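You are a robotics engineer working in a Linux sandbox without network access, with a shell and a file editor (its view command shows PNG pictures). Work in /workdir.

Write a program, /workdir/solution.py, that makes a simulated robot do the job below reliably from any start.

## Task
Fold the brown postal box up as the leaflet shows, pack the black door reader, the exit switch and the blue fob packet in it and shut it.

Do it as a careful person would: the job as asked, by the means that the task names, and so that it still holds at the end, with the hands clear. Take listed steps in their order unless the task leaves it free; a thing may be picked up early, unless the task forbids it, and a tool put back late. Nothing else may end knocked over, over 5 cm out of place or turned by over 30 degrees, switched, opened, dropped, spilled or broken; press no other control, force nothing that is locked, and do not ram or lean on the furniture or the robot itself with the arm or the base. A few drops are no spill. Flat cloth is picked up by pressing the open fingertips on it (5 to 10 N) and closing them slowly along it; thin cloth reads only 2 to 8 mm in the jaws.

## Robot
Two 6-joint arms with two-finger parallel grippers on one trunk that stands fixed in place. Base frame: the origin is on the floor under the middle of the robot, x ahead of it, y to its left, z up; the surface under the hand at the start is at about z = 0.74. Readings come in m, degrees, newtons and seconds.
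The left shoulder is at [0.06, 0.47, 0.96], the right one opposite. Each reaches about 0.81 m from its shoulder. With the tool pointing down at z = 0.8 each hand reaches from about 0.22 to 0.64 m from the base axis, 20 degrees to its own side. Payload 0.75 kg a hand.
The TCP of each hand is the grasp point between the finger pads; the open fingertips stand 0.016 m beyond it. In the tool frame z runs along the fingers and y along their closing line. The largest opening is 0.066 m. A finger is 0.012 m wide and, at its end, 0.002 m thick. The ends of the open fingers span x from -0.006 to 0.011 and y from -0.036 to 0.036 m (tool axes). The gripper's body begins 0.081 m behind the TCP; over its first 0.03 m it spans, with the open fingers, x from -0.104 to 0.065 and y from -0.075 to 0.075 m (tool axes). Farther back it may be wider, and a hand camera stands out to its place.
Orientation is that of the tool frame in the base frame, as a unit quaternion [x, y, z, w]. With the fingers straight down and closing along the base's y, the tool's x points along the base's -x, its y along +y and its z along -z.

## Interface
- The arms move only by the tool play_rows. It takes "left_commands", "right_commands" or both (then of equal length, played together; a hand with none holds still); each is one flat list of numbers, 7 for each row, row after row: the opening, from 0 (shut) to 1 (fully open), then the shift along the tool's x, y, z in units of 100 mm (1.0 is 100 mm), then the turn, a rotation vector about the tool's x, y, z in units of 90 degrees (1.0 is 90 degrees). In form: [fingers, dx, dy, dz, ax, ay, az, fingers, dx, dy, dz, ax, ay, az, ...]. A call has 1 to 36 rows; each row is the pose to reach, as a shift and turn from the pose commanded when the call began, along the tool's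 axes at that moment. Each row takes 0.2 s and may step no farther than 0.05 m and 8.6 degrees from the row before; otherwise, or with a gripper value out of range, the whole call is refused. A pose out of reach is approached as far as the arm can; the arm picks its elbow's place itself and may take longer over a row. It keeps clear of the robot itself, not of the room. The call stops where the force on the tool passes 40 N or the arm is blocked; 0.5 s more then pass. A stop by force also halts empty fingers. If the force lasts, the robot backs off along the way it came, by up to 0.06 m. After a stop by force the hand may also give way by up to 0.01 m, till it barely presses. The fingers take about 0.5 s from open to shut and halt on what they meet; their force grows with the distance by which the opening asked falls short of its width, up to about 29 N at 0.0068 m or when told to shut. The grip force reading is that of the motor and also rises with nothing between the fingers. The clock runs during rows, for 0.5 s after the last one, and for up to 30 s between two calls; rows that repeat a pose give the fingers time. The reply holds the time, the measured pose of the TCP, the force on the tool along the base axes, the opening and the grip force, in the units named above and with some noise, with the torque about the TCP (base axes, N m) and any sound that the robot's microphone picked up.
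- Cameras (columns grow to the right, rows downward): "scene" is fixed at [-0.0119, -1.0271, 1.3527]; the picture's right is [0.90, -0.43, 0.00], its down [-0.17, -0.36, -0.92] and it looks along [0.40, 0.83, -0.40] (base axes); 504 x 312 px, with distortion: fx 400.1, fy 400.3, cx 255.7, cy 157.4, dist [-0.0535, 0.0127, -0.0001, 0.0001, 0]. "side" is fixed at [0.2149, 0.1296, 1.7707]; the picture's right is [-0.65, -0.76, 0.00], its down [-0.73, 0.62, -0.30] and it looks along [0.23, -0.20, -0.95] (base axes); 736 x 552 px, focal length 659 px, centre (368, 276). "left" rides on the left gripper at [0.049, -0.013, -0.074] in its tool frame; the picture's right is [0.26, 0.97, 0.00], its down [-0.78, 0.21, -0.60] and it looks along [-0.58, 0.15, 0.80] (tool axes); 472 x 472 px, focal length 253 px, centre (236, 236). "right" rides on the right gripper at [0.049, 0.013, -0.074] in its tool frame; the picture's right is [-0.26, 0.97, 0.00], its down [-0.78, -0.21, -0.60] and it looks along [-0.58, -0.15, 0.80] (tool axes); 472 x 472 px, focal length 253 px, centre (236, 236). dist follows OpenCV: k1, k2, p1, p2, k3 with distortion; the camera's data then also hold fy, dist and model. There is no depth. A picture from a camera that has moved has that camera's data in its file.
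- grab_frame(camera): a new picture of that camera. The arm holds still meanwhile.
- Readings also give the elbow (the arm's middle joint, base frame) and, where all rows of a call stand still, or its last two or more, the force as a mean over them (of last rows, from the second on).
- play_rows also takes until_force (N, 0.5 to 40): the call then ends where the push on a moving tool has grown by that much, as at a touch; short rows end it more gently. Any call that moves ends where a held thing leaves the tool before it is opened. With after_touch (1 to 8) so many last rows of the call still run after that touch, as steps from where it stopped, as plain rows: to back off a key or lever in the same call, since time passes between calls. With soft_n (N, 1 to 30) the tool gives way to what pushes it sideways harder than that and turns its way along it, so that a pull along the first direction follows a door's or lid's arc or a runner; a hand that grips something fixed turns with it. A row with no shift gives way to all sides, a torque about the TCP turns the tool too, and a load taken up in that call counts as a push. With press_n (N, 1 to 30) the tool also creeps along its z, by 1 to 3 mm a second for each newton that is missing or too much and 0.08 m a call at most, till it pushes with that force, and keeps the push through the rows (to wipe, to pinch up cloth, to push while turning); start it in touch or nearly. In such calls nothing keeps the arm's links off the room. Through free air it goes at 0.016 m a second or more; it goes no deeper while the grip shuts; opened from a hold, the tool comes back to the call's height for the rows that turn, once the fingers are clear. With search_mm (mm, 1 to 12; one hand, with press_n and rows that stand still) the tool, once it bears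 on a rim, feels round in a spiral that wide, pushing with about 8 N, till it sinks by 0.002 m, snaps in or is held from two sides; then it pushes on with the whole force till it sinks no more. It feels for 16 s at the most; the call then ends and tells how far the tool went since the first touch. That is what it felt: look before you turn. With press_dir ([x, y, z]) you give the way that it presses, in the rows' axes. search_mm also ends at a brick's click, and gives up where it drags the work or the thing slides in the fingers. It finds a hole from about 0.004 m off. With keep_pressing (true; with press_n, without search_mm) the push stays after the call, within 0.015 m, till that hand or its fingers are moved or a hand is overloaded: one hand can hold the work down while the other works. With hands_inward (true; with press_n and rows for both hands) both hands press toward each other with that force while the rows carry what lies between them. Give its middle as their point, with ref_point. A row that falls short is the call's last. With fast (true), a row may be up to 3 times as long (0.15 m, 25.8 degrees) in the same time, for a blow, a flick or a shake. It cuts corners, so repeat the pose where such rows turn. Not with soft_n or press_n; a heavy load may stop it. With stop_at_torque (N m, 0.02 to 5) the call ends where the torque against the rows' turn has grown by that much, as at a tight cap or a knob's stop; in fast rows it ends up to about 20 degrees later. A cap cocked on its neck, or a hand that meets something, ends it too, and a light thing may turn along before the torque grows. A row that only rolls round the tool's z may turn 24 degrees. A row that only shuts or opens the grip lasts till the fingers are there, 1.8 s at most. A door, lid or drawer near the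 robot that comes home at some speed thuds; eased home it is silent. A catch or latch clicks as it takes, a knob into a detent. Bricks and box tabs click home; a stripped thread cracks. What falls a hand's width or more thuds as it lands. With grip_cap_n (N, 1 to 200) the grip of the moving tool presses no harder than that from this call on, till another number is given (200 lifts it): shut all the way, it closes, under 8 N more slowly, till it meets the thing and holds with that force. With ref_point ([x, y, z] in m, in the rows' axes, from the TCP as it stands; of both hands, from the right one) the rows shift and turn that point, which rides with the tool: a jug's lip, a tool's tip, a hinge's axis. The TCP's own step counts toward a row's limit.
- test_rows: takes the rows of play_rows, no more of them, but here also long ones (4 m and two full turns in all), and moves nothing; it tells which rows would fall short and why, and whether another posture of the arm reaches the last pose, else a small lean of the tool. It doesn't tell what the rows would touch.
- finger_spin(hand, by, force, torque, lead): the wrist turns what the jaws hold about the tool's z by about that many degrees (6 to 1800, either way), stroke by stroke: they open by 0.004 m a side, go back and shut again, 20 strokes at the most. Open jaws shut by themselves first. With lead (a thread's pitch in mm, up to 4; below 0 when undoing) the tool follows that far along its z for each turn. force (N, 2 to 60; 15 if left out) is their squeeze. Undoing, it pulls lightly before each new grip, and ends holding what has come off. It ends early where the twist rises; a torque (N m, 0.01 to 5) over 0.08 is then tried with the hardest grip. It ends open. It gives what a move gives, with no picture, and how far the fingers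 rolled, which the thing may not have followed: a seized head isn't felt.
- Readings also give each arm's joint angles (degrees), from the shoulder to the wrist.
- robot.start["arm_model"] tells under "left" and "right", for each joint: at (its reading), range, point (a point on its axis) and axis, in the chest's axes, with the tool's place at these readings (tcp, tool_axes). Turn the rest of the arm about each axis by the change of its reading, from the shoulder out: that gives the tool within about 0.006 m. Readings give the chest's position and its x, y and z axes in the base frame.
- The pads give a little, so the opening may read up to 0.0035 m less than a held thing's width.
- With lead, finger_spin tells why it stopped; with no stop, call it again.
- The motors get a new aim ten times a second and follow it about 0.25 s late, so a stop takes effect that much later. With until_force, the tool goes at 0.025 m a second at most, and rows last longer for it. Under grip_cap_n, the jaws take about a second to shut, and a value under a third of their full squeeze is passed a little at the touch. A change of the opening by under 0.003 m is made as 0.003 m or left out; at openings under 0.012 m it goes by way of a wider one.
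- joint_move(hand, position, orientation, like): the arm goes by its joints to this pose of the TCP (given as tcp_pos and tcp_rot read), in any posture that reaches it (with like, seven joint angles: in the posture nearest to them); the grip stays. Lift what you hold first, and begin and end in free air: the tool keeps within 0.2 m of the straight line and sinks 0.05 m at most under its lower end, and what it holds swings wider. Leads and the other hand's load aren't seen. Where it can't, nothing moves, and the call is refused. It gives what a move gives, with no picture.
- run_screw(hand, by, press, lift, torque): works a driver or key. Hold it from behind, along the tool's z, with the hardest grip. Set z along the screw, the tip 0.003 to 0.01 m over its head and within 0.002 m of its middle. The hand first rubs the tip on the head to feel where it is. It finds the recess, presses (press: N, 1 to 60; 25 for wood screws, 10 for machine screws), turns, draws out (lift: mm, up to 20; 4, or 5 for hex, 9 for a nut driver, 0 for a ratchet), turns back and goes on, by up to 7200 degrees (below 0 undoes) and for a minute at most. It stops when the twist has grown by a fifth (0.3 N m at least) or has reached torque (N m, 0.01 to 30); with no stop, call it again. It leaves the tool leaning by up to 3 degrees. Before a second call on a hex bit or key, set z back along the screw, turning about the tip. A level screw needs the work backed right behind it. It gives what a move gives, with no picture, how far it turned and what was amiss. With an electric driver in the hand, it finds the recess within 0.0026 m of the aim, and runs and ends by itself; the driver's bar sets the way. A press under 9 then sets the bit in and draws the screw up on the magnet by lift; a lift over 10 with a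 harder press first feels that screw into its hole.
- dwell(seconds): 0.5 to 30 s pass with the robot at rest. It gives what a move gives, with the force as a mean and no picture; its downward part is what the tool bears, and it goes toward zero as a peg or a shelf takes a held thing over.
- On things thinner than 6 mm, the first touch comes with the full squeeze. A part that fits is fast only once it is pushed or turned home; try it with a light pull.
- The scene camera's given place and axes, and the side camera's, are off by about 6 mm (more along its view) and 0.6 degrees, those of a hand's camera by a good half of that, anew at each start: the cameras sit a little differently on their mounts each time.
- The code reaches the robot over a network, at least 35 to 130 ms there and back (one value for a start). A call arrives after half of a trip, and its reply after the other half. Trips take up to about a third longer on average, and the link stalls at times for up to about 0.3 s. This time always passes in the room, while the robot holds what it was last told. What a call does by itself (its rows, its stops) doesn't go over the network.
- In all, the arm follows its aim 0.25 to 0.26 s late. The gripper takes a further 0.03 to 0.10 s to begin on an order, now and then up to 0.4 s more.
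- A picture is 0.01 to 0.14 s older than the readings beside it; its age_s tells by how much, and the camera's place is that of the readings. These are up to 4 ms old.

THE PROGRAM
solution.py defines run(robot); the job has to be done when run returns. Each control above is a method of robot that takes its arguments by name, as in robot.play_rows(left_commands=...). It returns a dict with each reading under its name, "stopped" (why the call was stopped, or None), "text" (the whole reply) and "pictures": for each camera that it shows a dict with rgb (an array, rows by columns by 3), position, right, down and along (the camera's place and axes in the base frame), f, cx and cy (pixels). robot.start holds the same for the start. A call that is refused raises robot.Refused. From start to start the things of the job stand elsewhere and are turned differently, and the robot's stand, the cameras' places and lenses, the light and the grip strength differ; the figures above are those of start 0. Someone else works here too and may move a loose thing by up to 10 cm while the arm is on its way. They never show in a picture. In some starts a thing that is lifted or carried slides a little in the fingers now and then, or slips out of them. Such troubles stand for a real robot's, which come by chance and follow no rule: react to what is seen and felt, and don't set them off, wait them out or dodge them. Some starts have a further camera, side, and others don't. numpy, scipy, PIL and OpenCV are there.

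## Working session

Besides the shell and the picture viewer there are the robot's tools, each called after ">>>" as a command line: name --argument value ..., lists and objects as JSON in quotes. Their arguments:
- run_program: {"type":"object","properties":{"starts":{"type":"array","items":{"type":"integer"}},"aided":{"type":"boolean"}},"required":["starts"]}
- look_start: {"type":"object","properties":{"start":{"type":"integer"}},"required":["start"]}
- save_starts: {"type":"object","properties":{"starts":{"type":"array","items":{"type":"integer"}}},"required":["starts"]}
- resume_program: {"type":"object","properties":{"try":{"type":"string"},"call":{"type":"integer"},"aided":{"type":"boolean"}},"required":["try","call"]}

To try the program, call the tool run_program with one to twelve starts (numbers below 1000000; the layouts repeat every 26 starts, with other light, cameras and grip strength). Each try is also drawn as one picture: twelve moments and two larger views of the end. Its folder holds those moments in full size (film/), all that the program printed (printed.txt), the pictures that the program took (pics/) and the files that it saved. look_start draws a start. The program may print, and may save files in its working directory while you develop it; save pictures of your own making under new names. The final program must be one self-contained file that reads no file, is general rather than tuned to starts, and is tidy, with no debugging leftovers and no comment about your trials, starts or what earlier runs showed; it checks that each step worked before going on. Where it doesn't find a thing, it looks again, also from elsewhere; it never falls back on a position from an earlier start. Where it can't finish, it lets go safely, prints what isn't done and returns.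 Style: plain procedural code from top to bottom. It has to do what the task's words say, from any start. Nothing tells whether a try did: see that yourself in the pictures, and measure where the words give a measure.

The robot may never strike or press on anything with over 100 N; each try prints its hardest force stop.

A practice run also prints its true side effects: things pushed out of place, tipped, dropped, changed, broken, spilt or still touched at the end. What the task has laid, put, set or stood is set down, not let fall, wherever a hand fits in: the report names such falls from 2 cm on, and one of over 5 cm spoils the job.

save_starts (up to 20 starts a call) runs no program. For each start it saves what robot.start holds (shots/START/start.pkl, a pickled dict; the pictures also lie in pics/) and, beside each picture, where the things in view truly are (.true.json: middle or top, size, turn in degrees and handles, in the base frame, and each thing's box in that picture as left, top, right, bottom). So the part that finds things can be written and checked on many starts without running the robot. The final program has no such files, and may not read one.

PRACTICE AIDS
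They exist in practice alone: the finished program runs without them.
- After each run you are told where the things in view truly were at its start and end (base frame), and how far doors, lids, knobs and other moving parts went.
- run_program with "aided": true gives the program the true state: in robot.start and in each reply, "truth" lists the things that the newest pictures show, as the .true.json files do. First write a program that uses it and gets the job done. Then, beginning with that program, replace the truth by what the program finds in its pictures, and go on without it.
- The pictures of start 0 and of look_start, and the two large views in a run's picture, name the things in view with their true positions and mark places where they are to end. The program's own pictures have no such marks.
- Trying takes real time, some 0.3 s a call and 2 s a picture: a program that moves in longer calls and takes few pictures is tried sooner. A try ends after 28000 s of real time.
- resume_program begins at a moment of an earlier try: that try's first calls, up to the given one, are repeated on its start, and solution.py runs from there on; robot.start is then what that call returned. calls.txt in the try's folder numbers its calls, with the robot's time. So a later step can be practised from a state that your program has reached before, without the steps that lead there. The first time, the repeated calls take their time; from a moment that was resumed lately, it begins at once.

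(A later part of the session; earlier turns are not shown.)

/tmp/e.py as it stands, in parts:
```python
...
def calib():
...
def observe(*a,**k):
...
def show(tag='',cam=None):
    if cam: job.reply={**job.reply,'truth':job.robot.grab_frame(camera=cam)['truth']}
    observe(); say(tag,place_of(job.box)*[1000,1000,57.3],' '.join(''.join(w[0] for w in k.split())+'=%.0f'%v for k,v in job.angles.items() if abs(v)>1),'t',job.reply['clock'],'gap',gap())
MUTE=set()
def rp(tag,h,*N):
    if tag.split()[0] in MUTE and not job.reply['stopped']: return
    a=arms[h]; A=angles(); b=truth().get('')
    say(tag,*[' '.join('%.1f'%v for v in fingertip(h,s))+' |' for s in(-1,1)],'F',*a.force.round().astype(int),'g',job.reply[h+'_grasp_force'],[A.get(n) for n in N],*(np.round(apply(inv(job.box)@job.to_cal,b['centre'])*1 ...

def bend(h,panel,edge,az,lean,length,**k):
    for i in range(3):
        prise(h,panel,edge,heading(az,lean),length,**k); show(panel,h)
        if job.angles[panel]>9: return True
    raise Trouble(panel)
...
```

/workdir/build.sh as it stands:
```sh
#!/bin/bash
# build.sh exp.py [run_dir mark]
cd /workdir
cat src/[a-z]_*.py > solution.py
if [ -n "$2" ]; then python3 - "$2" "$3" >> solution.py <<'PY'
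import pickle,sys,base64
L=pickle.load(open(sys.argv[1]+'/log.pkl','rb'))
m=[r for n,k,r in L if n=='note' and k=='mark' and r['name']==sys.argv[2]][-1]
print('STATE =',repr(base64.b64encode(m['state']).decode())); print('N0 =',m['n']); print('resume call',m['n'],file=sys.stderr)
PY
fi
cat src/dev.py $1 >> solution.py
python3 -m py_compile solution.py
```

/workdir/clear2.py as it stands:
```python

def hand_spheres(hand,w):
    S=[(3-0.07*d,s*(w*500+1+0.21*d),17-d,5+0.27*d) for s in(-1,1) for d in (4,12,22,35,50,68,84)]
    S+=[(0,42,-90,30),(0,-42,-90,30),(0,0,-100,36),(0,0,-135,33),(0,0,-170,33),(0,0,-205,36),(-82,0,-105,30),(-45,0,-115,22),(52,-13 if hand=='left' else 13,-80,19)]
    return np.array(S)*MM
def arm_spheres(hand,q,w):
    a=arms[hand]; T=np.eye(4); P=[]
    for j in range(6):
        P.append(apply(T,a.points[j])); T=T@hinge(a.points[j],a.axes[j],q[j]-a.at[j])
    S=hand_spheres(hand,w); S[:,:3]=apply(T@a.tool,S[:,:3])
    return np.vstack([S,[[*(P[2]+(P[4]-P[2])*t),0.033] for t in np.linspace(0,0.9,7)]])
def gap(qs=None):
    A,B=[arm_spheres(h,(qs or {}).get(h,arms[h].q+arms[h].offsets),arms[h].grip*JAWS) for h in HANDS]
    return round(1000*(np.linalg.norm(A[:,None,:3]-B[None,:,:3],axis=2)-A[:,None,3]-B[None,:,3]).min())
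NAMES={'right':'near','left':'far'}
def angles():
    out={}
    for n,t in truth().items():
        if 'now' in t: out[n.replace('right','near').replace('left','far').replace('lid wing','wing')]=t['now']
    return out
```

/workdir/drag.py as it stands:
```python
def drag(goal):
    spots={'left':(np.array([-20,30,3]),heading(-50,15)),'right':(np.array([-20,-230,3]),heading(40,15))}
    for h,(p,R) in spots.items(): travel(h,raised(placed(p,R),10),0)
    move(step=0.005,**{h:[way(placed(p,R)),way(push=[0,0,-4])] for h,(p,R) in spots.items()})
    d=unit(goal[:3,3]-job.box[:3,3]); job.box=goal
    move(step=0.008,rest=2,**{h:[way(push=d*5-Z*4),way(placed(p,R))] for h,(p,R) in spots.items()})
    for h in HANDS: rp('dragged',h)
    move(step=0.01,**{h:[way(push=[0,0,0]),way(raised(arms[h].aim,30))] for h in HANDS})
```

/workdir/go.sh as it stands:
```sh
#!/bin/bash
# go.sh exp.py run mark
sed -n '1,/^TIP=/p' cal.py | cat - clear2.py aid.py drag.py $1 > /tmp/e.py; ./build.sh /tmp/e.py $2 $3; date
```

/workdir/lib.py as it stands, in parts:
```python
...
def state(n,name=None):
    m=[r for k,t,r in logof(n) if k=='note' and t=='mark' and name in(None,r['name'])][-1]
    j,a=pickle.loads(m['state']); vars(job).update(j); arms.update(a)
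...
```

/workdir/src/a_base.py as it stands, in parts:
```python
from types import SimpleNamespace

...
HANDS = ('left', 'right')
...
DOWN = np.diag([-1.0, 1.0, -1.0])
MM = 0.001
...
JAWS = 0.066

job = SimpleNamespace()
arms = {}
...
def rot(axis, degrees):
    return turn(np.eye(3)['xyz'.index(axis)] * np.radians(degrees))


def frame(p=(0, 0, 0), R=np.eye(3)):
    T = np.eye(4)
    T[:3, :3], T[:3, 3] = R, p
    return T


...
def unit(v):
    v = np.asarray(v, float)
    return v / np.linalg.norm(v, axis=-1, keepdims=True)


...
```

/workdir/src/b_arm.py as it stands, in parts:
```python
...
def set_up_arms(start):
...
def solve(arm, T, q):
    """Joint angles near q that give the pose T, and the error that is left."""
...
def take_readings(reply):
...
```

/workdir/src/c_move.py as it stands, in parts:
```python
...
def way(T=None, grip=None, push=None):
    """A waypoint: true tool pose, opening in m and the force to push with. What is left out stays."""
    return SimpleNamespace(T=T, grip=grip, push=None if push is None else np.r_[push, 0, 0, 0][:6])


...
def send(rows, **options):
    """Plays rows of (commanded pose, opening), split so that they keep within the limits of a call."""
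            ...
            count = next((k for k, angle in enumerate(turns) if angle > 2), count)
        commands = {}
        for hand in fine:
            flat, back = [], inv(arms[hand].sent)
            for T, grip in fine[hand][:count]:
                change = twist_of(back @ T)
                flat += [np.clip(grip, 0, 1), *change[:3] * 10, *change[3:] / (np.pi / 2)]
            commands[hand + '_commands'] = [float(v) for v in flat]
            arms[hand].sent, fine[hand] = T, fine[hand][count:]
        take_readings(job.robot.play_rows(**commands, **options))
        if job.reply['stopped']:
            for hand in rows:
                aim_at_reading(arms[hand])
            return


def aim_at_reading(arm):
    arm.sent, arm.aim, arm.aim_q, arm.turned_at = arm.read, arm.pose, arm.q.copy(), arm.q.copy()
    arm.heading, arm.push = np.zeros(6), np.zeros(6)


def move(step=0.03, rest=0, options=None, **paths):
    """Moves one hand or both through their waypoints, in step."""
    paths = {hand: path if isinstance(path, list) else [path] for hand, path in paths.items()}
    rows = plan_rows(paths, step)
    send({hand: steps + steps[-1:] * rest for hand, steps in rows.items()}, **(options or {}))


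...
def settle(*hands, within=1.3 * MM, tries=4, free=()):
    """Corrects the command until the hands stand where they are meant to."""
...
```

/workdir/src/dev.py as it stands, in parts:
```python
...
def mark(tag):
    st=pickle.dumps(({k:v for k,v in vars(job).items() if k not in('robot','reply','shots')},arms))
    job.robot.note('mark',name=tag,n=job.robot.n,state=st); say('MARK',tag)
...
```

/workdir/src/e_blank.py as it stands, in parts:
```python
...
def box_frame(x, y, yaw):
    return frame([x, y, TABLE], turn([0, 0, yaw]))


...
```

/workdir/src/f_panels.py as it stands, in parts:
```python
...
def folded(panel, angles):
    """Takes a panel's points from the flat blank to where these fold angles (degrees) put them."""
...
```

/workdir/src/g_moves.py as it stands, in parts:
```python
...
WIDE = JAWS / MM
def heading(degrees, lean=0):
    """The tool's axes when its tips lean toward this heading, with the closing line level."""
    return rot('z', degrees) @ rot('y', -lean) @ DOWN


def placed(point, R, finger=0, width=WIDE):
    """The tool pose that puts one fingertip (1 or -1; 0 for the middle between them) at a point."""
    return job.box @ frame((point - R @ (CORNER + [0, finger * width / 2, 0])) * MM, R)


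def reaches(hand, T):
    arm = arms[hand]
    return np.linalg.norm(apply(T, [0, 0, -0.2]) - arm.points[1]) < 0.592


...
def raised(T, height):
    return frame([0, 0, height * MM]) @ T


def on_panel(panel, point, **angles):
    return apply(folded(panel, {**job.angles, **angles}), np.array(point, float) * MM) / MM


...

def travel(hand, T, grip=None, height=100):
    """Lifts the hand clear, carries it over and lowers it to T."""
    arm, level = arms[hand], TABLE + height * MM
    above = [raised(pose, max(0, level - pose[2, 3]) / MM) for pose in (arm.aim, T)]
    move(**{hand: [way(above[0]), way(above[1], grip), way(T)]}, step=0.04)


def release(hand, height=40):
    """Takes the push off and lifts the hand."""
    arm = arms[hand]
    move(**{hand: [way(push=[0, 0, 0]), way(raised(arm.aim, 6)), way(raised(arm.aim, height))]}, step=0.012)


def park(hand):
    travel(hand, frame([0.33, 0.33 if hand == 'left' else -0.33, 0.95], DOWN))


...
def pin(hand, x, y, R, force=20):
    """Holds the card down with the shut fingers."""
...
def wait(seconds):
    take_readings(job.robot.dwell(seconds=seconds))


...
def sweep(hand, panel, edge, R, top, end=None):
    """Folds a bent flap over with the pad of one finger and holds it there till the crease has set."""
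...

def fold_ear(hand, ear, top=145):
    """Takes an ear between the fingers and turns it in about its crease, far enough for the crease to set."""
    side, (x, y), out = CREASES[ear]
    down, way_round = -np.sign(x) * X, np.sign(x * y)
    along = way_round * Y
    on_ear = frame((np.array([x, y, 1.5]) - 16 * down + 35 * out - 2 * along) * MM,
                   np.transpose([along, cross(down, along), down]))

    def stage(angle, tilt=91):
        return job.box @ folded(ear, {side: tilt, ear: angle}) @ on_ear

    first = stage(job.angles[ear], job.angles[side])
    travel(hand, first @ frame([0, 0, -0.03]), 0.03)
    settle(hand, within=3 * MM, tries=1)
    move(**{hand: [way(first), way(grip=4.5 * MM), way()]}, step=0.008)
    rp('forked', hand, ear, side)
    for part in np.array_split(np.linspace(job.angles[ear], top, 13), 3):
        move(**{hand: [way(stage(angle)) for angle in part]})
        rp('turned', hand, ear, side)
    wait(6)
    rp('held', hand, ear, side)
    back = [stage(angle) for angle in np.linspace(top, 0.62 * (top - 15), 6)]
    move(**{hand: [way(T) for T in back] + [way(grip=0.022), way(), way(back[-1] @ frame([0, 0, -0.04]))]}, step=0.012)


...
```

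>>> resume_program --try "037_start22" --call 173 --aided true

```text
start 22: the program ran to its end; ended at 365 s after 7 calls; force stops 0; side effects: kitbox front is still touched; kitbox inner is still touched; kitbox right side is still touched; picture: runs/039_start22/film.png
truly, at the start (base frame, m): brown postal box middle [0.45, 0.15, 0.741], turned -180.0 degrees; black door reader middle [0.512, -0.274, 0.757], turned -86.0 degrees; brown postal box inside top [0.45, 0.148, 0.743], turned -180.0 degrees; exit switch middle [0.427, -0.279, 0.757], turned -86.0 degrees; blue fob packet middle [0.344, -0.284, 0.756], turned -86.0 degrees; brown postal box lid flap middle [0.45, -0.153, 0.741], turned to 0.0 degrees (shut 90.0, open 0.0); order board middle [0.422, -0.279, 0.744], turned -86.0 degrees; brown postal box right back ear middle [0.335, 0.044, 0.741], turned to 0.0 degrees (shut 90.0, open 0.0); brown postal box right side middle [0.334, 0.15, 0.741], turned to 0.0 degrees (shut 90.0, open 0.0); brown postal box back wall middle [0.45, 0.044, 0.741], turned to -0.0 degrees (shut 90.0, open 0.0); brown postal box lid middle [0.45, -0.057, 0.741], turned to 0.0 degrees (shut 90.0, open 0.0); brown postal box right lid wing middle [0.345, -0.06, 0.741], turned to 0.0 degrees (shut 90.0, open 0.0); brown postal box right front ear middle [0.334, 0.257, 0.741], turned to -0.0 degrees (shut 90.0, open 0.0); brown postal box left lid wing middle [0.555, -0.06, 0.741], turned to 0.0 degrees (shut 90.0, open 0.0); brown postal box front wall middle [0.45, 0.255, 0.741], turned to -0.0 degrees (shut 90.0, open 0.0); brown postal box left back ear middle [0.565, 0.044, 0.741], turned to 0.0 degrees (shut 90.0, open 0.0)
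truly, at the end (base frame, m): brown postal box middle [0.407, 0.176, 0.742], turned 178.0 degrees; black door reader middle [0.512, -0.274, 0.757], turned -86.0 degrees; brown postal box inside top [0.406, 0.174, 0.743], turned 178.0 degrees; exit switch middle [0.427, -0.279, 0.757], turned -86.0 degrees; blue fob packet middle [0.344, -0.284, 0.756], turned -86.0 degrees; brown postal box inner wall middle [0.41, 0.251, 0.769], turned to 120.1 degrees (shut 90.0, open 0.0); brown postal box front wall middle [0.41, 0.257, 0.766], turned to 90.5 degrees (shut 90.0, open 0.0); brown postal box wall top middle [0.41, 0.254, 0.791], turned to 59.4 degrees (shut 90.0, open 0.0); brown postal box right side middle [0.314, 0.179, 0.766], turned to 87.9 degrees (shut 90.0, open 0.0); brown postal box right front ear middle [0.347, 0.256, 0.767], turned to 90.0 degrees (shut 90.0, open 0.0); brown postal box right back ear middle [0.338, 0.096, 0.767], turned to 81.5 degrees (shut 90.0, open 0.0); brown postal box left side middle [0.499, 0.172, 0.766], turned to 87.9 degrees (shut 90.0, open 0.0); brown postal box back wall middle [0.402, 0.07, 0.742], turned to -0.2 degrees (shut 90.0, open 0.0); brown postal box left back ear middle [0.501, 0.067, 0.765], turned to -13.0 degrees (shut 90.0, open 0.0); brown postal box lid middle [0.398, -0.03, 0.742], turned to 0.1 degrees (shut 90.0, open 0.0); brown postal box right lid wing middle [0.293, -0.029, 0.742], turned to 0.0 degrees (shut 90.0, open 0.0)
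truly, parts that move: brown postal box lid flap turns from 90 (shut) to 0 (open) degrees: 0 at the start, 0 to 0 on the way, 0 at the end; brown postal box right back ear turns from 90 (shut) to 0 (open) degrees: 0 at the start, 0 to 81.7 on the way, 81.5 at the end; brown postal box right side turns from 90 (shut) to 0 (open) degrees: 0 at the start, 0 to 87.9 on the way, 87.9 at the end; brown postal box back wall turns from 90 (shut) to 0 (open) degrees: -0 at the start, -0.2 to 0.1 on the way, -0.2 at the end; brown postal box lid turns from 90 (shut) to 0 (open) degrees: 0 at the start, -0.1 to 0.1 on the way, 0.1 at the end; brown postal box right lid wing turns from 90 (shut) to 0 (open) degrees: 0 at the start, 0 to 0 on the way, 0 at the end; brown postal box right front ear turns from 90 (shut) to 0 (open) degrees: -0 at the start, -0 to 90 on the way, 90 at the end; brown postal box left lid wing turns from 90 (shut) to 0 (open) degrees: 0 at the start, 0 to 0 on the way, 0 at the end
```

```bash
cd /workdir; d=$(ls -d runs/* | tail -1); cat $d/out.txt; ls $d/pics
```

```text
[178] look -19.8 -1.1 14.5 | -58.8 6.0 14.5 | F -2 -4 3 g 0.0 [90.5, 59.2, 120.2, 87.9, 87.9] -3 -7 2  
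[180] look -26.2 8.3 24.9 | -64.0 20.1 25.2 | F -1 -6 2 g 0.0 [90.5, 59.4, 120.1, 87.9, 87.9] -4 -7 2  
212_right.json
212_right.png
213_left.json
213_left.png
216_right.json
216_right.png
218_right.json
218_right.png
```

```bash
cd /workdir; python3 - <<'E'
import cv2,numpy as np
d='runs/039_start22/pics/'
ims=[cv2.resize(cv2.imread(d+n+'.png'),None,fx=1.6,fy=1.6,interpolation=cv2.INTER_CUBIC) for n in ('212_right','213_left','216_right','218_right')]
cv2.imwrite('pics/m.png',np.vstack([np.hstack(ims[:2]),np.hstack(ims[2:])]))
E
```

```text
(no output)
```

View /workdir/pics/m.png

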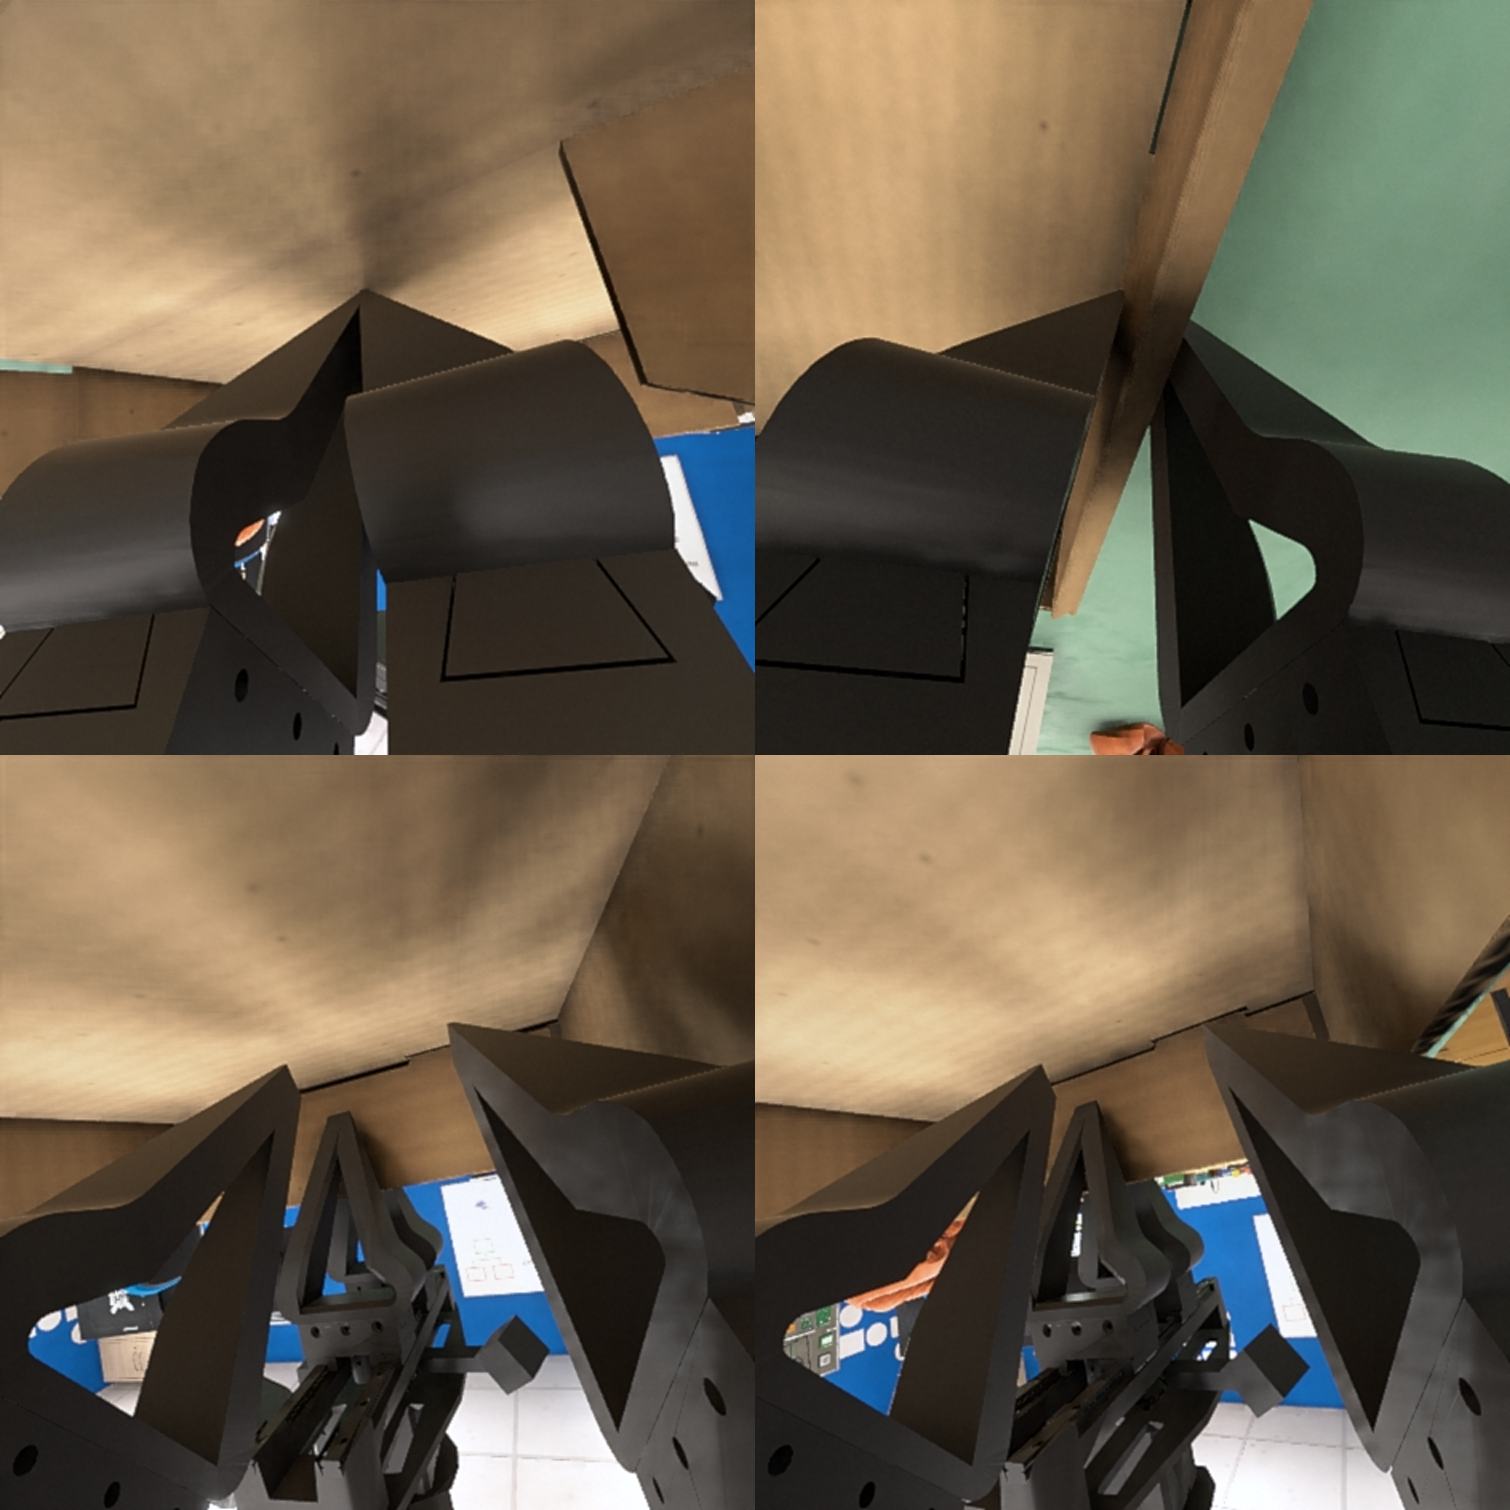

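```bash
cd /workdir; python3 - <<'E'
import cv2,numpy as np
d='runs/039_start22/pics/'
def cr(n,x0,y0,w,h,k): return cv2.resize(cv2.imread(d+n+'.png')[y0:y0+h,x0:x0+w],None,fx=k,fy=k,interpolation=cv2.INTER_CUBIC)
a=cr('216_right',180,140,190,80,7)[::-1,::-1]; b=cr('218_right',180,130,190,80,7)[::-1,::-1]; c=cv2.rotate(cr('213_left',230,0,60,190,7),cv2.ROTATE_90_CLOCKWISE)
cv2.imwrite('pics/m.png',np.vstack([a,b,c]))
E
```

```text
(no output)
```

View /workdir/pics/m.png

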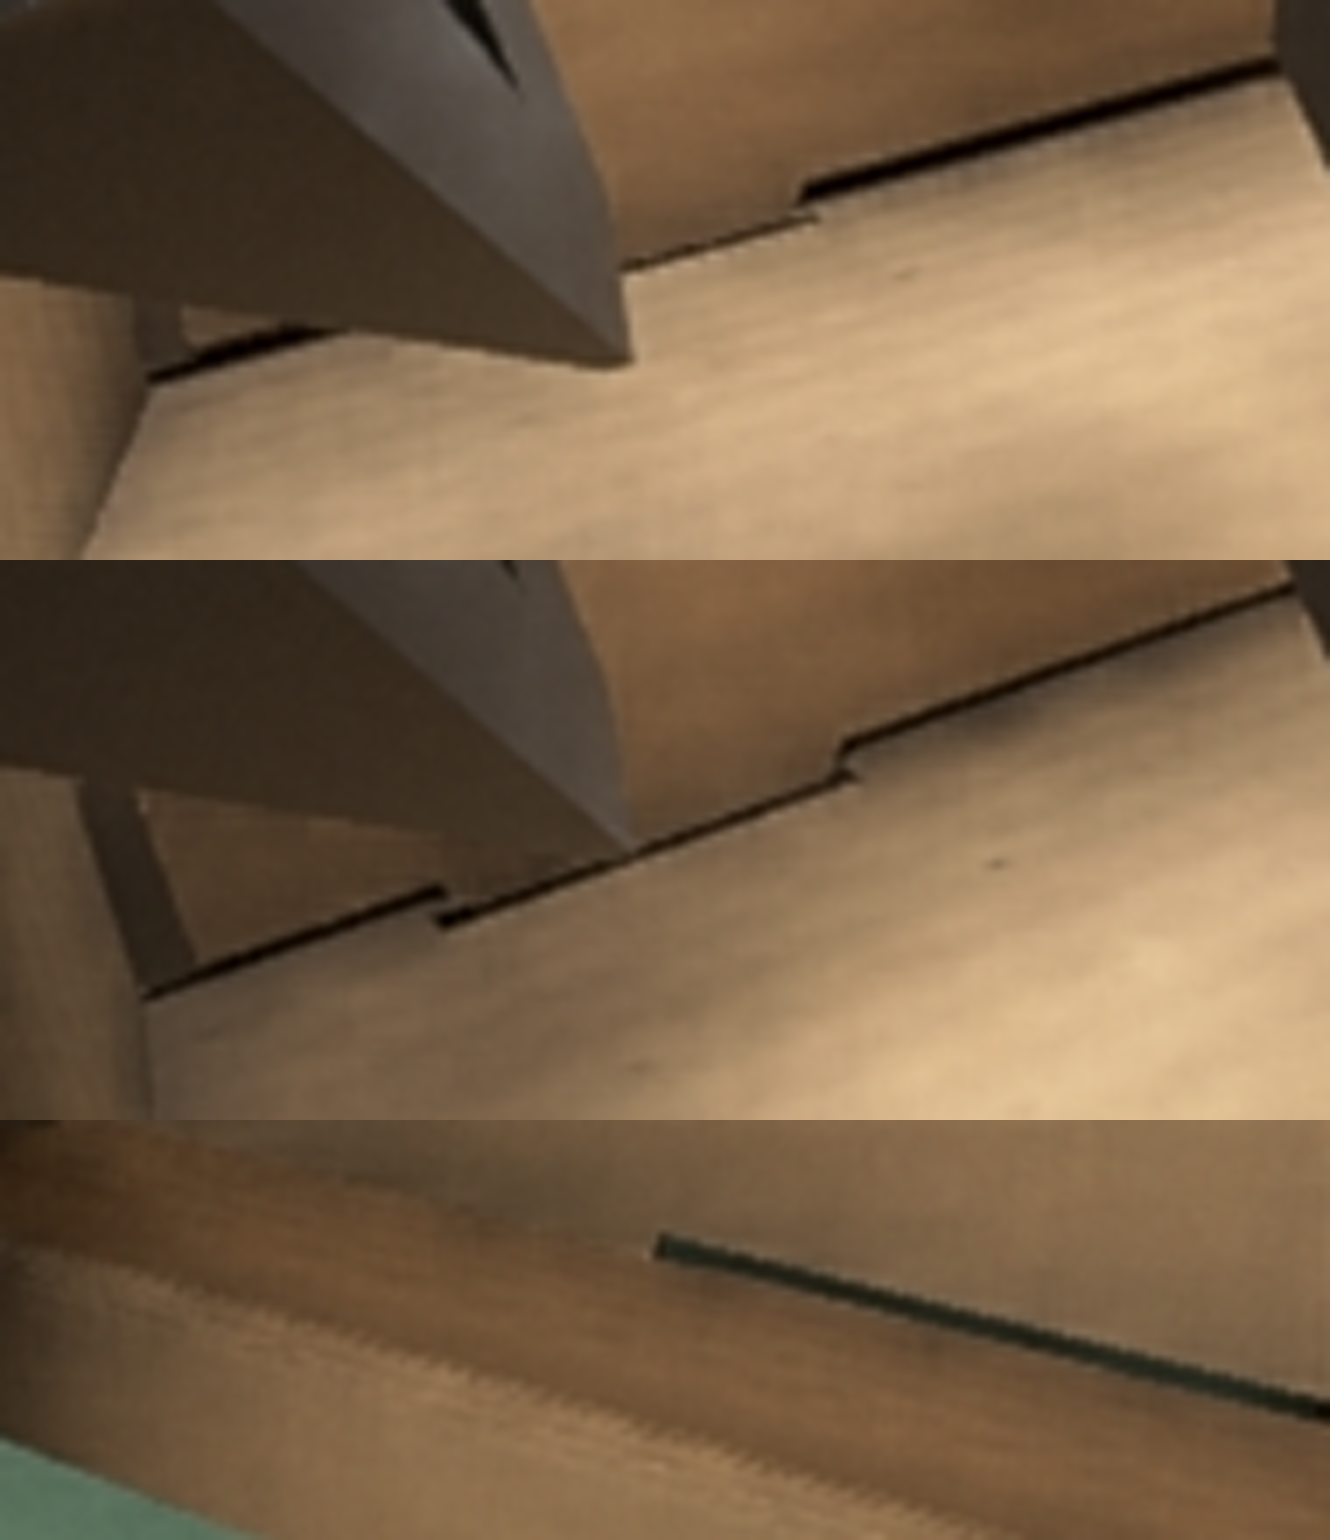

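```bash
cd /workdir; cat > /tmp/t.py <<'E'
exec(open('lib.py').read()); exec(open('clear2.py').read())
state(37,'pinched')
a=arms['right']
for x in (-50,-65,-80):
  for az,lean in ((75,42),(75,55),(60,50),(45,45),(45,55),(30,50),(60,60)):
    T=placed(np.array([x,76,54]),heading(az,lean),0,0); q,e=solve(a,T,a.q+a.offsets)
    print(x,az,lean,reaches('right',T),round(e,4),gap({'right':q}),np.degrees(q).round())
E
python3 /tmp/t.py
```

```text
-50 75 42 False 0.0451 36 [ 65.  89. -10.   6.  59. -10.]
-50 75 55 False 0.017 19 [ 65.  72.  31.  17.  23. -21.]
-50 60 50 False 0.0321 17 [69. 82.  9. -9. 40. 12.]
-50 45 45 False 0.0494 39 [ 72.  73.  24. -22.  44.  35.]
-50 45 55 False 0.057 28 [ 73.  88.  -1. -27.  45.  36.]
-50 30 50 False 0.0798 48 [ 75.  84.   4. -33.  57.  51.]
-50 60 60 False 0.0102 14 [ 69.  93.  -8. -11.  36.  13.]
-65 75 42 False 0.0398 36 [67. 88. -8.  6. 58. -9.]
-65 75 55 False 0.0103 18 [ 66.  93. -10.   9.  43. -11.]
-65 60 50 False 0.0274 19 [ 70.  80.  13. -11.  38.  15.]
-65 45 45 False 0.0419 48 [ 73.  70.  30. -24.  42.  39.]
-65 45 55 False 0.0542 31 [ 74.  83.   9. -32.  42.  42.]
-65 30 50 False 0.0746 55 [ 77.  81.  10. -36.  56.  55.]
-65 60 60 False 0.001 11 [ 71.  85.   8. -19.  29.  22.]
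-80 75 42 False 0.0349 36 [68. 87. -6.  5. 57. -8.]
-80 75 55 False 0.0045 13 [ 68.  86.   3.  10.  37. -13.]
-80 60 50 False 0.0189 26 [ 72.  77.  19. -13.  36.  18.]
-80 45 45 False 0.043 55 [ 75.  91. -11. -20.  61.  30.]
-80 45 55 False 0.0549 37 [ 76.  80.  15. -36.  40.  47.]
-80 30 50 False 0.081 61 [ 78.  79.  15. -38.  54.  58.]
-80 60 60 False 0.0 20 [ 72.  77.  25. -29.  21.  33.]
```

```bash
cd /workdir; cat > e27.py <<'E'
def main(robot):
    observe(); h='left'; N=('front wall','wall top','inner wall','far side','near side'); a=arms[h]
    release('right',30); travel('right',placed(np.array([-60,-150,80]),heading(60,42)))
    move(left=way(frame([-0.02,-0.055,0.003])@a.pose,push=[0,0,0]),step=0.01,rest=2); show('','left')
    move(left=way(grip=0),rest=2,options=dict(grip_cap_n=16)); rp('soft',h,*N); show()
    R=heading(70,45); T=placed(np.array([-62,76,55]),R,0,0)
    travel('right',raised(T,12),0); settle('right'); rp('above','right',*N)
    move(right=way(T),step=0.005)
    for f in (6,12,18,24,30):
        move(right=way(push=[0,0,-f]),rest=2); rp('down %d'%f,'right',*N)
        if job.reply['stopped']: break
    mark('pressed')
    move(left=[way(grip=0.03), way()],options=dict(grip_cap_n=200)); rp('open',h,*N)
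    release('right',30); rp('off',h,*N)
    release(h,70); show('','left')
E
./go.sh e27.py runs/037_start22 pinched
```

```text
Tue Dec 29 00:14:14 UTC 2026resume call 173
```

>>> resume_program --try "037_start22" --call 173 --aided true

```text
start 22: the program ran to its end; ended at 388 s after 20 calls; force stops 0; side effects: none; picture: runs/040_start22/film.png
truly, at the start (base frame, m): brown postal box middle [0.45, 0.15, 0.741], turned -180.0 degrees; black door reader middle [0.512, -0.274, 0.757], turned -86.0 degrees; brown postal box inside top [0.45, 0.148, 0.743], turned -180.0 degrees; exit switch middle [0.427, -0.279, 0.757], turned -86.0 degrees; blue fob packet middle [0.344, -0.284, 0.756], turned -86.0 degrees; brown postal box lid flap middle [0.45, -0.153, 0.741], turned to 0.0 degrees (shut 90.0, open 0.0); order board middle [0.422, -0.279, 0.744], turned -86.0 degrees; brown postal box right back ear middle [0.335, 0.044, 0.741], turned to 0.0 degrees (shut 90.0, open 0.0); brown postal box right side middle [0.334, 0.15, 0.741], turned to 0.0 degrees (shut 90.0, open 0.0); brown postal box back wall middle [0.45, 0.044, 0.741], turned to -0.0 degrees (shut 90.0, open 0.0); brown postal box lid middle [0.45, -0.057, 0.741], turned to 0.0 degrees (shut 90.0, open 0.0); brown postal box right lid wing middle [0.345, -0.06, 0.741], turned to 0.0 degrees (shut 90.0, open 0.0); brown postal box right front ear middle [0.334, 0.257, 0.741], turned to -0.0 degrees (shut 90.0, open 0.0); brown postal box left lid wing middle [0.555, -0.06, 0.741], turned to 0.0 degrees (shut 90.0, open 0.0); brown postal box front wall middle [0.45, 0.255, 0.741], turned to -0.0 degrees (shut 90.0, open 0.0); brown postal box left back ear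 middle [0.565, 0.044, 0.741], turned to 0.0 degrees (shut 90.0, open 0.0)
truly, at the end (base frame, m): brown postal box middle [0.381, 0.134, 0.742], turned 171.0 degrees; black door reader middle [0.512, -0.274, 0.757], turned -86.0 degrees; brown postal box inside top [0.381, 0.132, 0.743], turned 171.0 degrees; exit switch middle [0.427, -0.279, 0.757], turned -86.0 degrees; blue fob packet middle [0.344, -0.284, 0.756], turned -86.0 degrees; brown postal box inner wall middle [0.394, 0.223, 0.796], turned to 70.3 degrees (shut 90.0, open 0.0); brown postal box right front ear middle [0.33, 0.223, 0.767], turned to 85.1 degrees (shut 90.0, open 0.0); brown postal box right side middle [0.289, 0.147, 0.766], turned to 87.1 degrees (shut 90.0, open 0.0); brown postal box wall top middle [0.398, 0.244, 0.783], turned to 33.9 degrees (shut 90.0, open 0.0); brown postal box front wall middle [0.395, 0.229, 0.761], turned to 52.1 degrees (shut 90.0, open 0.0); brown postal box left front ear middle [0.456, 0.204, 0.767], turned to 85.3 degrees (shut 90.0, open 0.0); brown postal box right back ear middle [0.304, 0.062, 0.767], turned to 80.9 degrees (shut 90.0, open 0.0); brown postal box left side middle [0.473, 0.12, 0.766], turned to 87.4 degrees (shut 90.0, open 0.0); brown postal box back wall middle [0.365, 0.029, 0.741], turned to -0.0 degrees (shut 90.0, open 0.0); brown postal box left back ear middle [0.463, 0.016, 0.765], turned to -13.0 degrees (shut 90.0, open 0.0); brown postal box lid middle [0.35, -0.07, 0.741], turned to 0.0 degrees (shut 90.0, open 0.0)
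truly, parts that move: brown postal box lid flap turns from 90 (shut) to 0 (open) degrees: 0 at the start, 0 to 0 on the way, 0 at the end; brown postal box right back ear turns from 90 (shut) to 0 (open) degrees: 0 at the start, 0 to 81 on the way, 80.9 at the end; brown postal box right side turns from 90 (shut) to 0 (open) degrees: 0 at the start, 0 to 87.9 on the way, 87.1 at the end; brown postal box back wall turns from 90 (shut) to 0 (open) degrees: -0 at the start, -0.2 to 0.4 on the way, -0 at the end; brown postal box lid turns from 90 (shut) to 0 (open) degrees: 0 at the start, -0.1 to 0.3 on the way, 0 at the end; brown postal box right lid wing turns from 90 (shut) to 0 (open) degrees: 0 at the start, 0 to 0.3 on the way, 0.3 at the end; brown postal box right front ear turns from 90 (shut) to 0 (open) degrees: -0 at the start, -0 to 85.1 on the way, 85.1 at the end; brown postal box left lid wing turns from 90 (shut) to 0 (open) degrees: 0 at the start, 0 to 0.1 on the way, 0.1 at the end
```

```bash
cd /workdir; d=$(ls -d runs/* | tail -1); cat $d/out.txt; ls $d/pics
```

```text
[177]  [399.2 125.   -0.9] ns=88 fs=88 nfe=82 ffe=83 nbe=81 fbe=-13 fw=90 wt=60 iw=120 t 366.6 gap 113
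[178] soft -5.4 74.4 20.2 | -5.3 82.8 20.3 | F -2 1 0 g 17.2 [90.5, 59.6, 119.8, 87.9, 87.9] 0 -1 3  
[178]  [399.2 124.9  -0.9] ns=88 fs=88 nfe=82 ffe=83 nbe=81 fbe=-13 fw=90 wt=60 iw=120 t 367.9 gap 113
[183] above -65.6 67.6 54.4 | -65.6 67.6 54.4 | F 0 -5 2 g 25.4 [90.5, 59.7, 119.7, 87.9, 87.9] 0 -1 3 ('gap', -2) 
[185] down 6 -63.4 61.4 27.2 | -63.4 61.4 27.2 | F 0 -2 3 g 25.6 [90.5, 59.8, 119.6, 88.0, 87.9] 0 -1 3 ('gap', 10) 
[186] down 12 -57.3 56.5 19.8 | -57.3 56.5 19.8 | F 3 2 9 g 25.4 [90.5, 59.9, 119.6, 88.0, 87.9] 0 -2 3 ('gap', 7) 
[187] down 18 -55.2 54.2 17.6 | -55.2 54.2 17.6 | F 4 6 16 g 25.6 [90.5, 59.9, 119.6, 88.0, 87.9] 0 -2 3 ('gap', 5) 
[188] down 24 -55.2 53.9 17.5 | -55.2 53.9 17.5 | F 2 2 27 g 25.6 [90.5, 59.9, 119.6, 88.0, 87.9] 0 -2 3 ('gap', 5) 
[189] down 30 -55.2 53.9 17.5 | -55.2 53.9 17.5 | F 2 2 36 g 25.8 [90.5, 59.9, 119.6, 88.0, 87.9] 0 -2 3 ('gap', 5) 
[189] MARK pressed
[190] open -5.1 60.0 19.9 | -5.0 90.4 19.9 | F 0 -1 1 g 0.5 [88.9, 49.1, 107.4, 87.9, 86.7] 0 -2 2 ('gap', 5) 
[191] off -5.4 62.2 19.8 | -5.2 90.6 19.9 | F -1 1 1 g 2.1 [88.2, 45.8, 103.9, 87.8, 87.1] -2 5 2 ('gap', 0) 
[193]  [389.  132.9  -8.3] ns=87 fs=87 nfe=82 ffe=83 nbe=81 fbe=-13 fw=52 wt=34 iw=70 t 387.9 gap -24
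215_left.json
215_left.png
232_left.json
232_left.png
```

```bash
cd /workdir
cat > e28.py <<'E'
def roll2(hand,L=13,F=16):
    N=('front wall','wall top','inner wall','far side','far front ear')
    def stage(front, top, inner, lever, force, tilt=30):
        angles = {'front wall': front, 'wall top': top, 'inner wall': inner}
        tip = on_panel('inner wall', [0, 136+lever, 0], **angles)
        R = rot('x', -tilt) @ DOWN
        width = min(WIDE, (np.interp(top+inner, [20, 60, 95], [220, 100, 83]) - tip[1]) / np.cos(np.radians(tilt)))
        press = folded('inner wall', angles)[:3, 2] * force
        press[1] = min(press[1], -2)
        return way(placed(tip, R, -1, width) @ frame([0.006, 0, 0]), width * MM, job.box[:3, :3] @ press)
    first = stage(job.angles['front wall'] - 14, 2,20,L+6,2)
    travel(hand, first.T, JAWS, height=150)
    settle(hand, within=2 * MM, tries=2)
    move(**{hand: [stage(front, 2,20,L+6,2) for front in np.linspace(job.angles['front wall'], 88, 5)]}, step=0.01)
    rp('upright', hand, *N)
    for keys in ([(90,15,25,L+4,6),(90,30,28,L+2,8)],[(90,45,30,L,10),(90,60,30,L,12)],[(90,75,30,L,14),(90,88,25,L,F)],[(90,88,25,L,F+5)]):
        move(**{hand: [stage(*k) for k in keys]}, step=0.004,rest=1); rp('top %d'%keys[-1][1], hand, *N)
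        if job.reply['stopped']: return
    wait(5); rp('held', hand, *N)
    for keys in ([(90,85,35,L+6,12,28),(90,80,45,L+12,8,24)],[(90,75,60,30,6,18),(90,70,75,34,5,12)],[(90,65,95,36,5,6),(90,60,110,36,3,2)],[(90,80,100,36,0,0)]):
        move(**{hand: [stage(*k) for k in keys]}, step=0.004,rest=1); rp('curl %d'%keys[-1][2], hand, *N)
        if job.reply['stopped']: return
    move(**{hand: way(grip=0)}, rest=3); rp('pinched', hand, *N)
    move(**{hand: [way(push=[0, 0, 0]), way(grip=0.03), way()]}); rp('open', hand, *N)
    release(hand, 70)
def main(robot):
    observe(); roll2('left'); show('','left')
E
./go.sh e28.py runs/037_start22 front
```

```text
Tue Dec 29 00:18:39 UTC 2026resume call 160
```

>>> resume_program --try "037_start22" --call 160 --aided true

```text
start 22: the program ran to its end; ended at 361 s after 12 calls; force stops 0; side effects: kitbox is still touched; kitbox front is still touched; kitbox inner is still touched; picture: runs/041_start22/film.png
truly, at the start (base frame, m): brown postal box middle [0.45, 0.15, 0.741], turned -180.0 degrees; black door reader middle [0.512, -0.274, 0.757], turned -86.0 degrees; brown postal box inside top [0.45, 0.148, 0.743], turned -180.0 degrees; exit switch middle [0.427, -0.279, 0.757], turned -86.0 degrees; blue fob packet middle [0.344, -0.284, 0.756], turned -86.0 degrees; brown postal box lid flap middle [0.45, -0.153, 0.741], turned to 0.0 degrees (shut 90.0, open 0.0); order board middle [0.422, -0.279, 0.744], turned -86.0 degrees; brown postal box right back ear middle [0.335, 0.044, 0.741], turned to 0.0 degrees (shut 90.0, open 0.0); brown postal box right side middle [0.334, 0.15, 0.741], turned to 0.0 degrees (shut 90.0, open 0.0); brown postal box back wall middle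 [0.45, 0.044, 0.741], turned to -0.0 degrees (shut 90.0, open 0.0); brown postal box lid middle [0.45, -0.057, 0.741], turned to 0.0 degrees (shut 90.0, open 0.0); brown postal box right lid wing middle [0.345, -0.06, 0.741], turned to 0.0 degrees (shut 90.0, open 0.0); brown postal box right front ear middle [0.334, 0.257, 0.741], turned to -0.0 degrees (shut 90.0, open 0.0); brown postal box left lid wing middle [0.555, -0.06, 0.741], turned to 0.0 degrees (shut 90.0, open 0.0); brown postal box front wall middle [0.45, 0.255, 0.741], turned to -0.0 degrees (shut 90.0, open 0.0); brown postal box left back ear middle [0.565, 0.044, 0.741], turned to 0.0 degrees (shut 90.0, open 0.0)
truly, at the end (base frame, m): brown postal box middle [0.41, 0.184, 0.741], turned -180.0 degrees; black door reader middle [0.512, -0.274, 0.757], turned -86.0 degrees; brown postal box inside top [0.41, 0.182, 0.743], turned -180.0 degrees; exit switch middle [0.427, -0.279, 0.757], turned -86.0 degrees; blue fob packet middle [0.344, -0.284, 0.756], turned -86.0 degrees; brown postal box inner wall middle [0.41, 0.249, 0.775], turned to 108.2 degrees (shut 90.0, open 0.0); brown postal box front wall middle [0.41, 0.266, 0.766], turned to 88.9 degrees (shut 90.0, open 0.0); brown postal box wall top middle [0.41, 0.264, 0.792], turned to 40.9 degrees (shut 90.0, open 0.0); brown postal box back wall middle [0.41, 0.078, 0.742], turned to 0.0 degrees (shut 90.0, open 0.0); brown postal box right front ear middle [0.346, 0.262, 0.767], turned to 89.5 degrees (shut 90.0, open 0.0); brown postal box left front ear middle [0.474, 0.262, 0.767], turned to 89.5 degrees (shut 90.0, open 0.0); brown postal box right back ear middle [0.343, 0.101, 0.767], turned to 81.0 degrees (shut 90.0, open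 0.0); brown postal box left back ear middle [0.509, 0.079, 0.765], turned to -13.0 degrees (shut 90.0, open 0.0); brown postal box left side middle [0.503, 0.184, 0.766], turned to 86.1 degrees (shut 90.0, open 0.0); brown postal box right side middle [0.317, 0.183, 0.766], turned to 86.1 degrees (shut 90.0, open 0.0); brown postal box lid middle [0.41, -0.023, 0.742], turned to -0.0 degrees (shut 90.0, open 0.0)
truly, parts that move: brown postal box lid flap turns from 90 (shut) to 0 (open) degrees: 0 at the start, 0 to 0.1 on the way, 0.1 at the end; brown postal box right back ear turns from 90 (shut) to 0 (open) degrees: 0 at the start, -28.1 to 138.7 on the way, 81 at the end; brown postal box right side turns from 90 (shut) to 0 (open) degrees: 0 at the start, 0 to 146.8 on the way, 86.1 at the end; brown postal box back wall turns from 90 (shut) to 0 (open) degrees: -0 at the start, -0 to 0.6 on the way, 0 at the end; brown postal box lid turns from 90 (shut) to 0 (open) degrees: 0 at the start, -0.1 to 0.1 on the way, -0 at the end; brown postal box right lid wing turns from 90 (shut) to 0 (open) degrees: 0 at the start, 0 to 0.1 on the way, 0.1 at the end; brown postal box right front ear turns from 90 (shut) to 0 (open) degrees: -0 at the start, -28.2 to 140.4 on the way, 89.5 at the end; brown postal box left lid wing turns from 90 (shut) to 0 (open) degrees: 0 at the start, 0 to 0 on the way, 0 at the end
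```

```bash
cd /workdir; d=$(ls -d runs/* | tail -1); cat $d/out.txt
```

```text
[164] upright -8.1 76.9 72.7 | -7.0 134.0 40.0 | F -2 3 0 g 0.0 [90.0, 3.7, 21.1, 82.9, 89.6] 0 0 1  
[165] top 30 -7.9 65.1 62.2 | -7.4 104.9 39.1 | F -2 4 7 g 0.0 [92.4, 24.4, 39.2, 82.4, 107.6] 0 0 1  
[166] top 60 -7.9 61.9 53.0 | -7.7 85.6 39.4 | F -4 6 18 g 1.7 [91.2, 48.6, 46.4, 82.7, 96.7] 0 0 1  
[167] top 88 -6.8 60.4 44.8 | -6.7 83.0 31.7 | F -2 4 20 g 5.7 [90.8, 41.8, 80.7, 83.8, 93.4] 0 0 1  
[168] top 88 -7.1 60.4 40.0 | -7.0 83.1 27.0 | F 0 2 17 g 5.6 [90.7, 41.9, 91.1, 84.5, 92.7] 0 -1 1  
[169] held -10.4 61.9 31.8 | -10.3 83.9 19.6 | F 3 0 5 g 2.6 [88.5, 45.7, 102.2, 85.9, 89.4] 0 0 1  
[170] curl 45 -13.9 55.4 25.4 | -13.6 83.7 13.2 | F -2 3 2 g 2.6 [88.2, 40.7, 103.4, 86.0, 89.4] 0 0 1  
[171] curl 75 -12.5 55.5 19.6 | -12.2 83.8 13.8 | F -2 0 3 g 3.6 [88.9, 40.9, 108.2, 86.0, 89.5] 1 0 1  stopped in row 7 (left hand): the held thing left the tool; the commanded pose is now the 
[172]  [417.4 183.1   0.3] ns=86 fs=86 nfe=90 ffe=90 nbe=81 fbe=-13 fw=89 wt=41 iw=108 t 360.8 gap 66
```

```bash
cd /workdir
python3 - <<'E'
import re
s=open('src/c_move.py').read()
s=s.replace("""            arms[hand].sent, fine[hand] = T, fine[hand][count:]
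        take_readings(job.robot.play_rows(**commands, **options))
        if job.reply['stopped']:
            for hand in rows:
                aim_at_reading(arms[hand])
            return
""","""            arms[hand].sent = T
        take_readings(job.robot.play_rows(**commands, **options))
        stop = job.reply['stopped'] or ''
        if 'left the tool' in stop and not job.carrying:
            count = int(re.search(r'row (\\d+)', stop)[1])
            for hand in rows:
                arms[hand].sent = arms[hand].read
            job.reply['stopped'] = None
            return send({hand: steps[min(count, len(steps) - 1):] for hand, steps in fine.items()}, **options)
        if stop:
            for hand in rows:
                aim_at_reading(arms[hand])
            return
        fine = {hand: steps[count:] for hand, steps in fine.items()}
""")
open('src/c_move.py','w').write(s)
s=open('src/a_base.py').read()
s=s.replace("from types import","import re\nfrom types import").replace("job = SimpleNamespace()","job = SimpleNamespace(carrying=False)")
open('src/a_base.py','w').write(s)
s=open('src/g_moves.py').read()
s=s.replace("def fold_ear(hand, ear, top=145):","def fold_ear(hand, ear, top=161):").replace("- 16 * down + 35 * out - 2 * along","- 13 * down + 38 * out - 2 * along")
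s=s.replace("def travel(hand, T, grip=None, height=100):","def travel(hand, T, grip=None, height=90):")
open('src/g_moves.py','w').write(s)
E
cat > drag.py <<'E'
def drag(goal):
    spots={'left':(np.array([-20,30,3]),heading(-50,15)),'right':(np.array([-20,-230,3]),heading(40,15))}
    for h,(p,R) in spots.items(): travel(h,raised(placed(p,R),10),0)
    for i in range(3):
        move(step=0.005,**{h:[way(placed(p,R)),way(push=[0,0,-4])] for h,(p,R) in spots.items()})
        d=unit(goal[:3,3]-job.box[:3,3]); job.box=frame(d*0.005)@goal
        move(step=0.008,rest=2,**{h:[way(push=d*5-Z*4),way(placed(p,R))] for h,(p,R) in spots.items()})
        move(step=0.01,**{h:[way(push=[0,0,0]),way(raised(arms[h].aim,15))] for h in HANDS})
        show('dragged','left')
        if np.linalg.norm(goal[:3,3]-job.box[:3,3])<0.006: break
        move(**{h:way(raised(placed(p,R),10)) for h,(p,R) in spots.items()})
E
sed -n '1,/release(hand, 70)/p' e28.py > roll2.py
cat roll2.py - > e29.py <<'E'
def main(robot):
    MUTE.update(['press','squeeze','lifted','forked','turned','swept','firm'])
    set_up_arms(robot.start); job.shots=[]; calib(); show('cal','left')
    x=max(0.385,job.box[0,3]-0.10); drag(box_frame(x,x-0.18,0)); mark('moved')
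    travel('right',placed(np.array([0,-280,100]),heading(30,10)))
    bend('left','far side',(139.5,0),-90,5,48)
    bend('left','near side',(-139.5,0),-90,5,48)
    park('left'); pin('right',0,-66,heading(65,42)); show('pinned','left'); mark('pinned')
    sweep('left','far side',(139.5,35),heading(-90,18),157); show('','left')
    sweep('left','near side',(-139.5,35),heading(-90,18),157); show('','left'); mark('sides')
    if min(job.angles['far side'],job.angles['near side'])<80: return
    park('left'); release('right'); pin('right',-20,-265,heading(60,30),14); show('pinned','left'); mark('lidpin')
    for e in ('far front ear','near front ear','near back ear','far back ear'):
        fold_ear('left',e); show('','left')
    mark('ears'); release('right'); MUTE.add('held')
    bend('left','inner wall',(0,183),0,0,50,top=45)
    pin('right',5,-58,heading(75,42)); show('pinned','left'); mark('basepin')
    sweep('left','front wall',(0,183),heading(0,0),88,'inner wall'); show('','left'); mark('front')
    roll2('left'); show('','left'); mark('rolled')
E
./go.sh e29.py
```

```text
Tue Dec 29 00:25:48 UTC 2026
```

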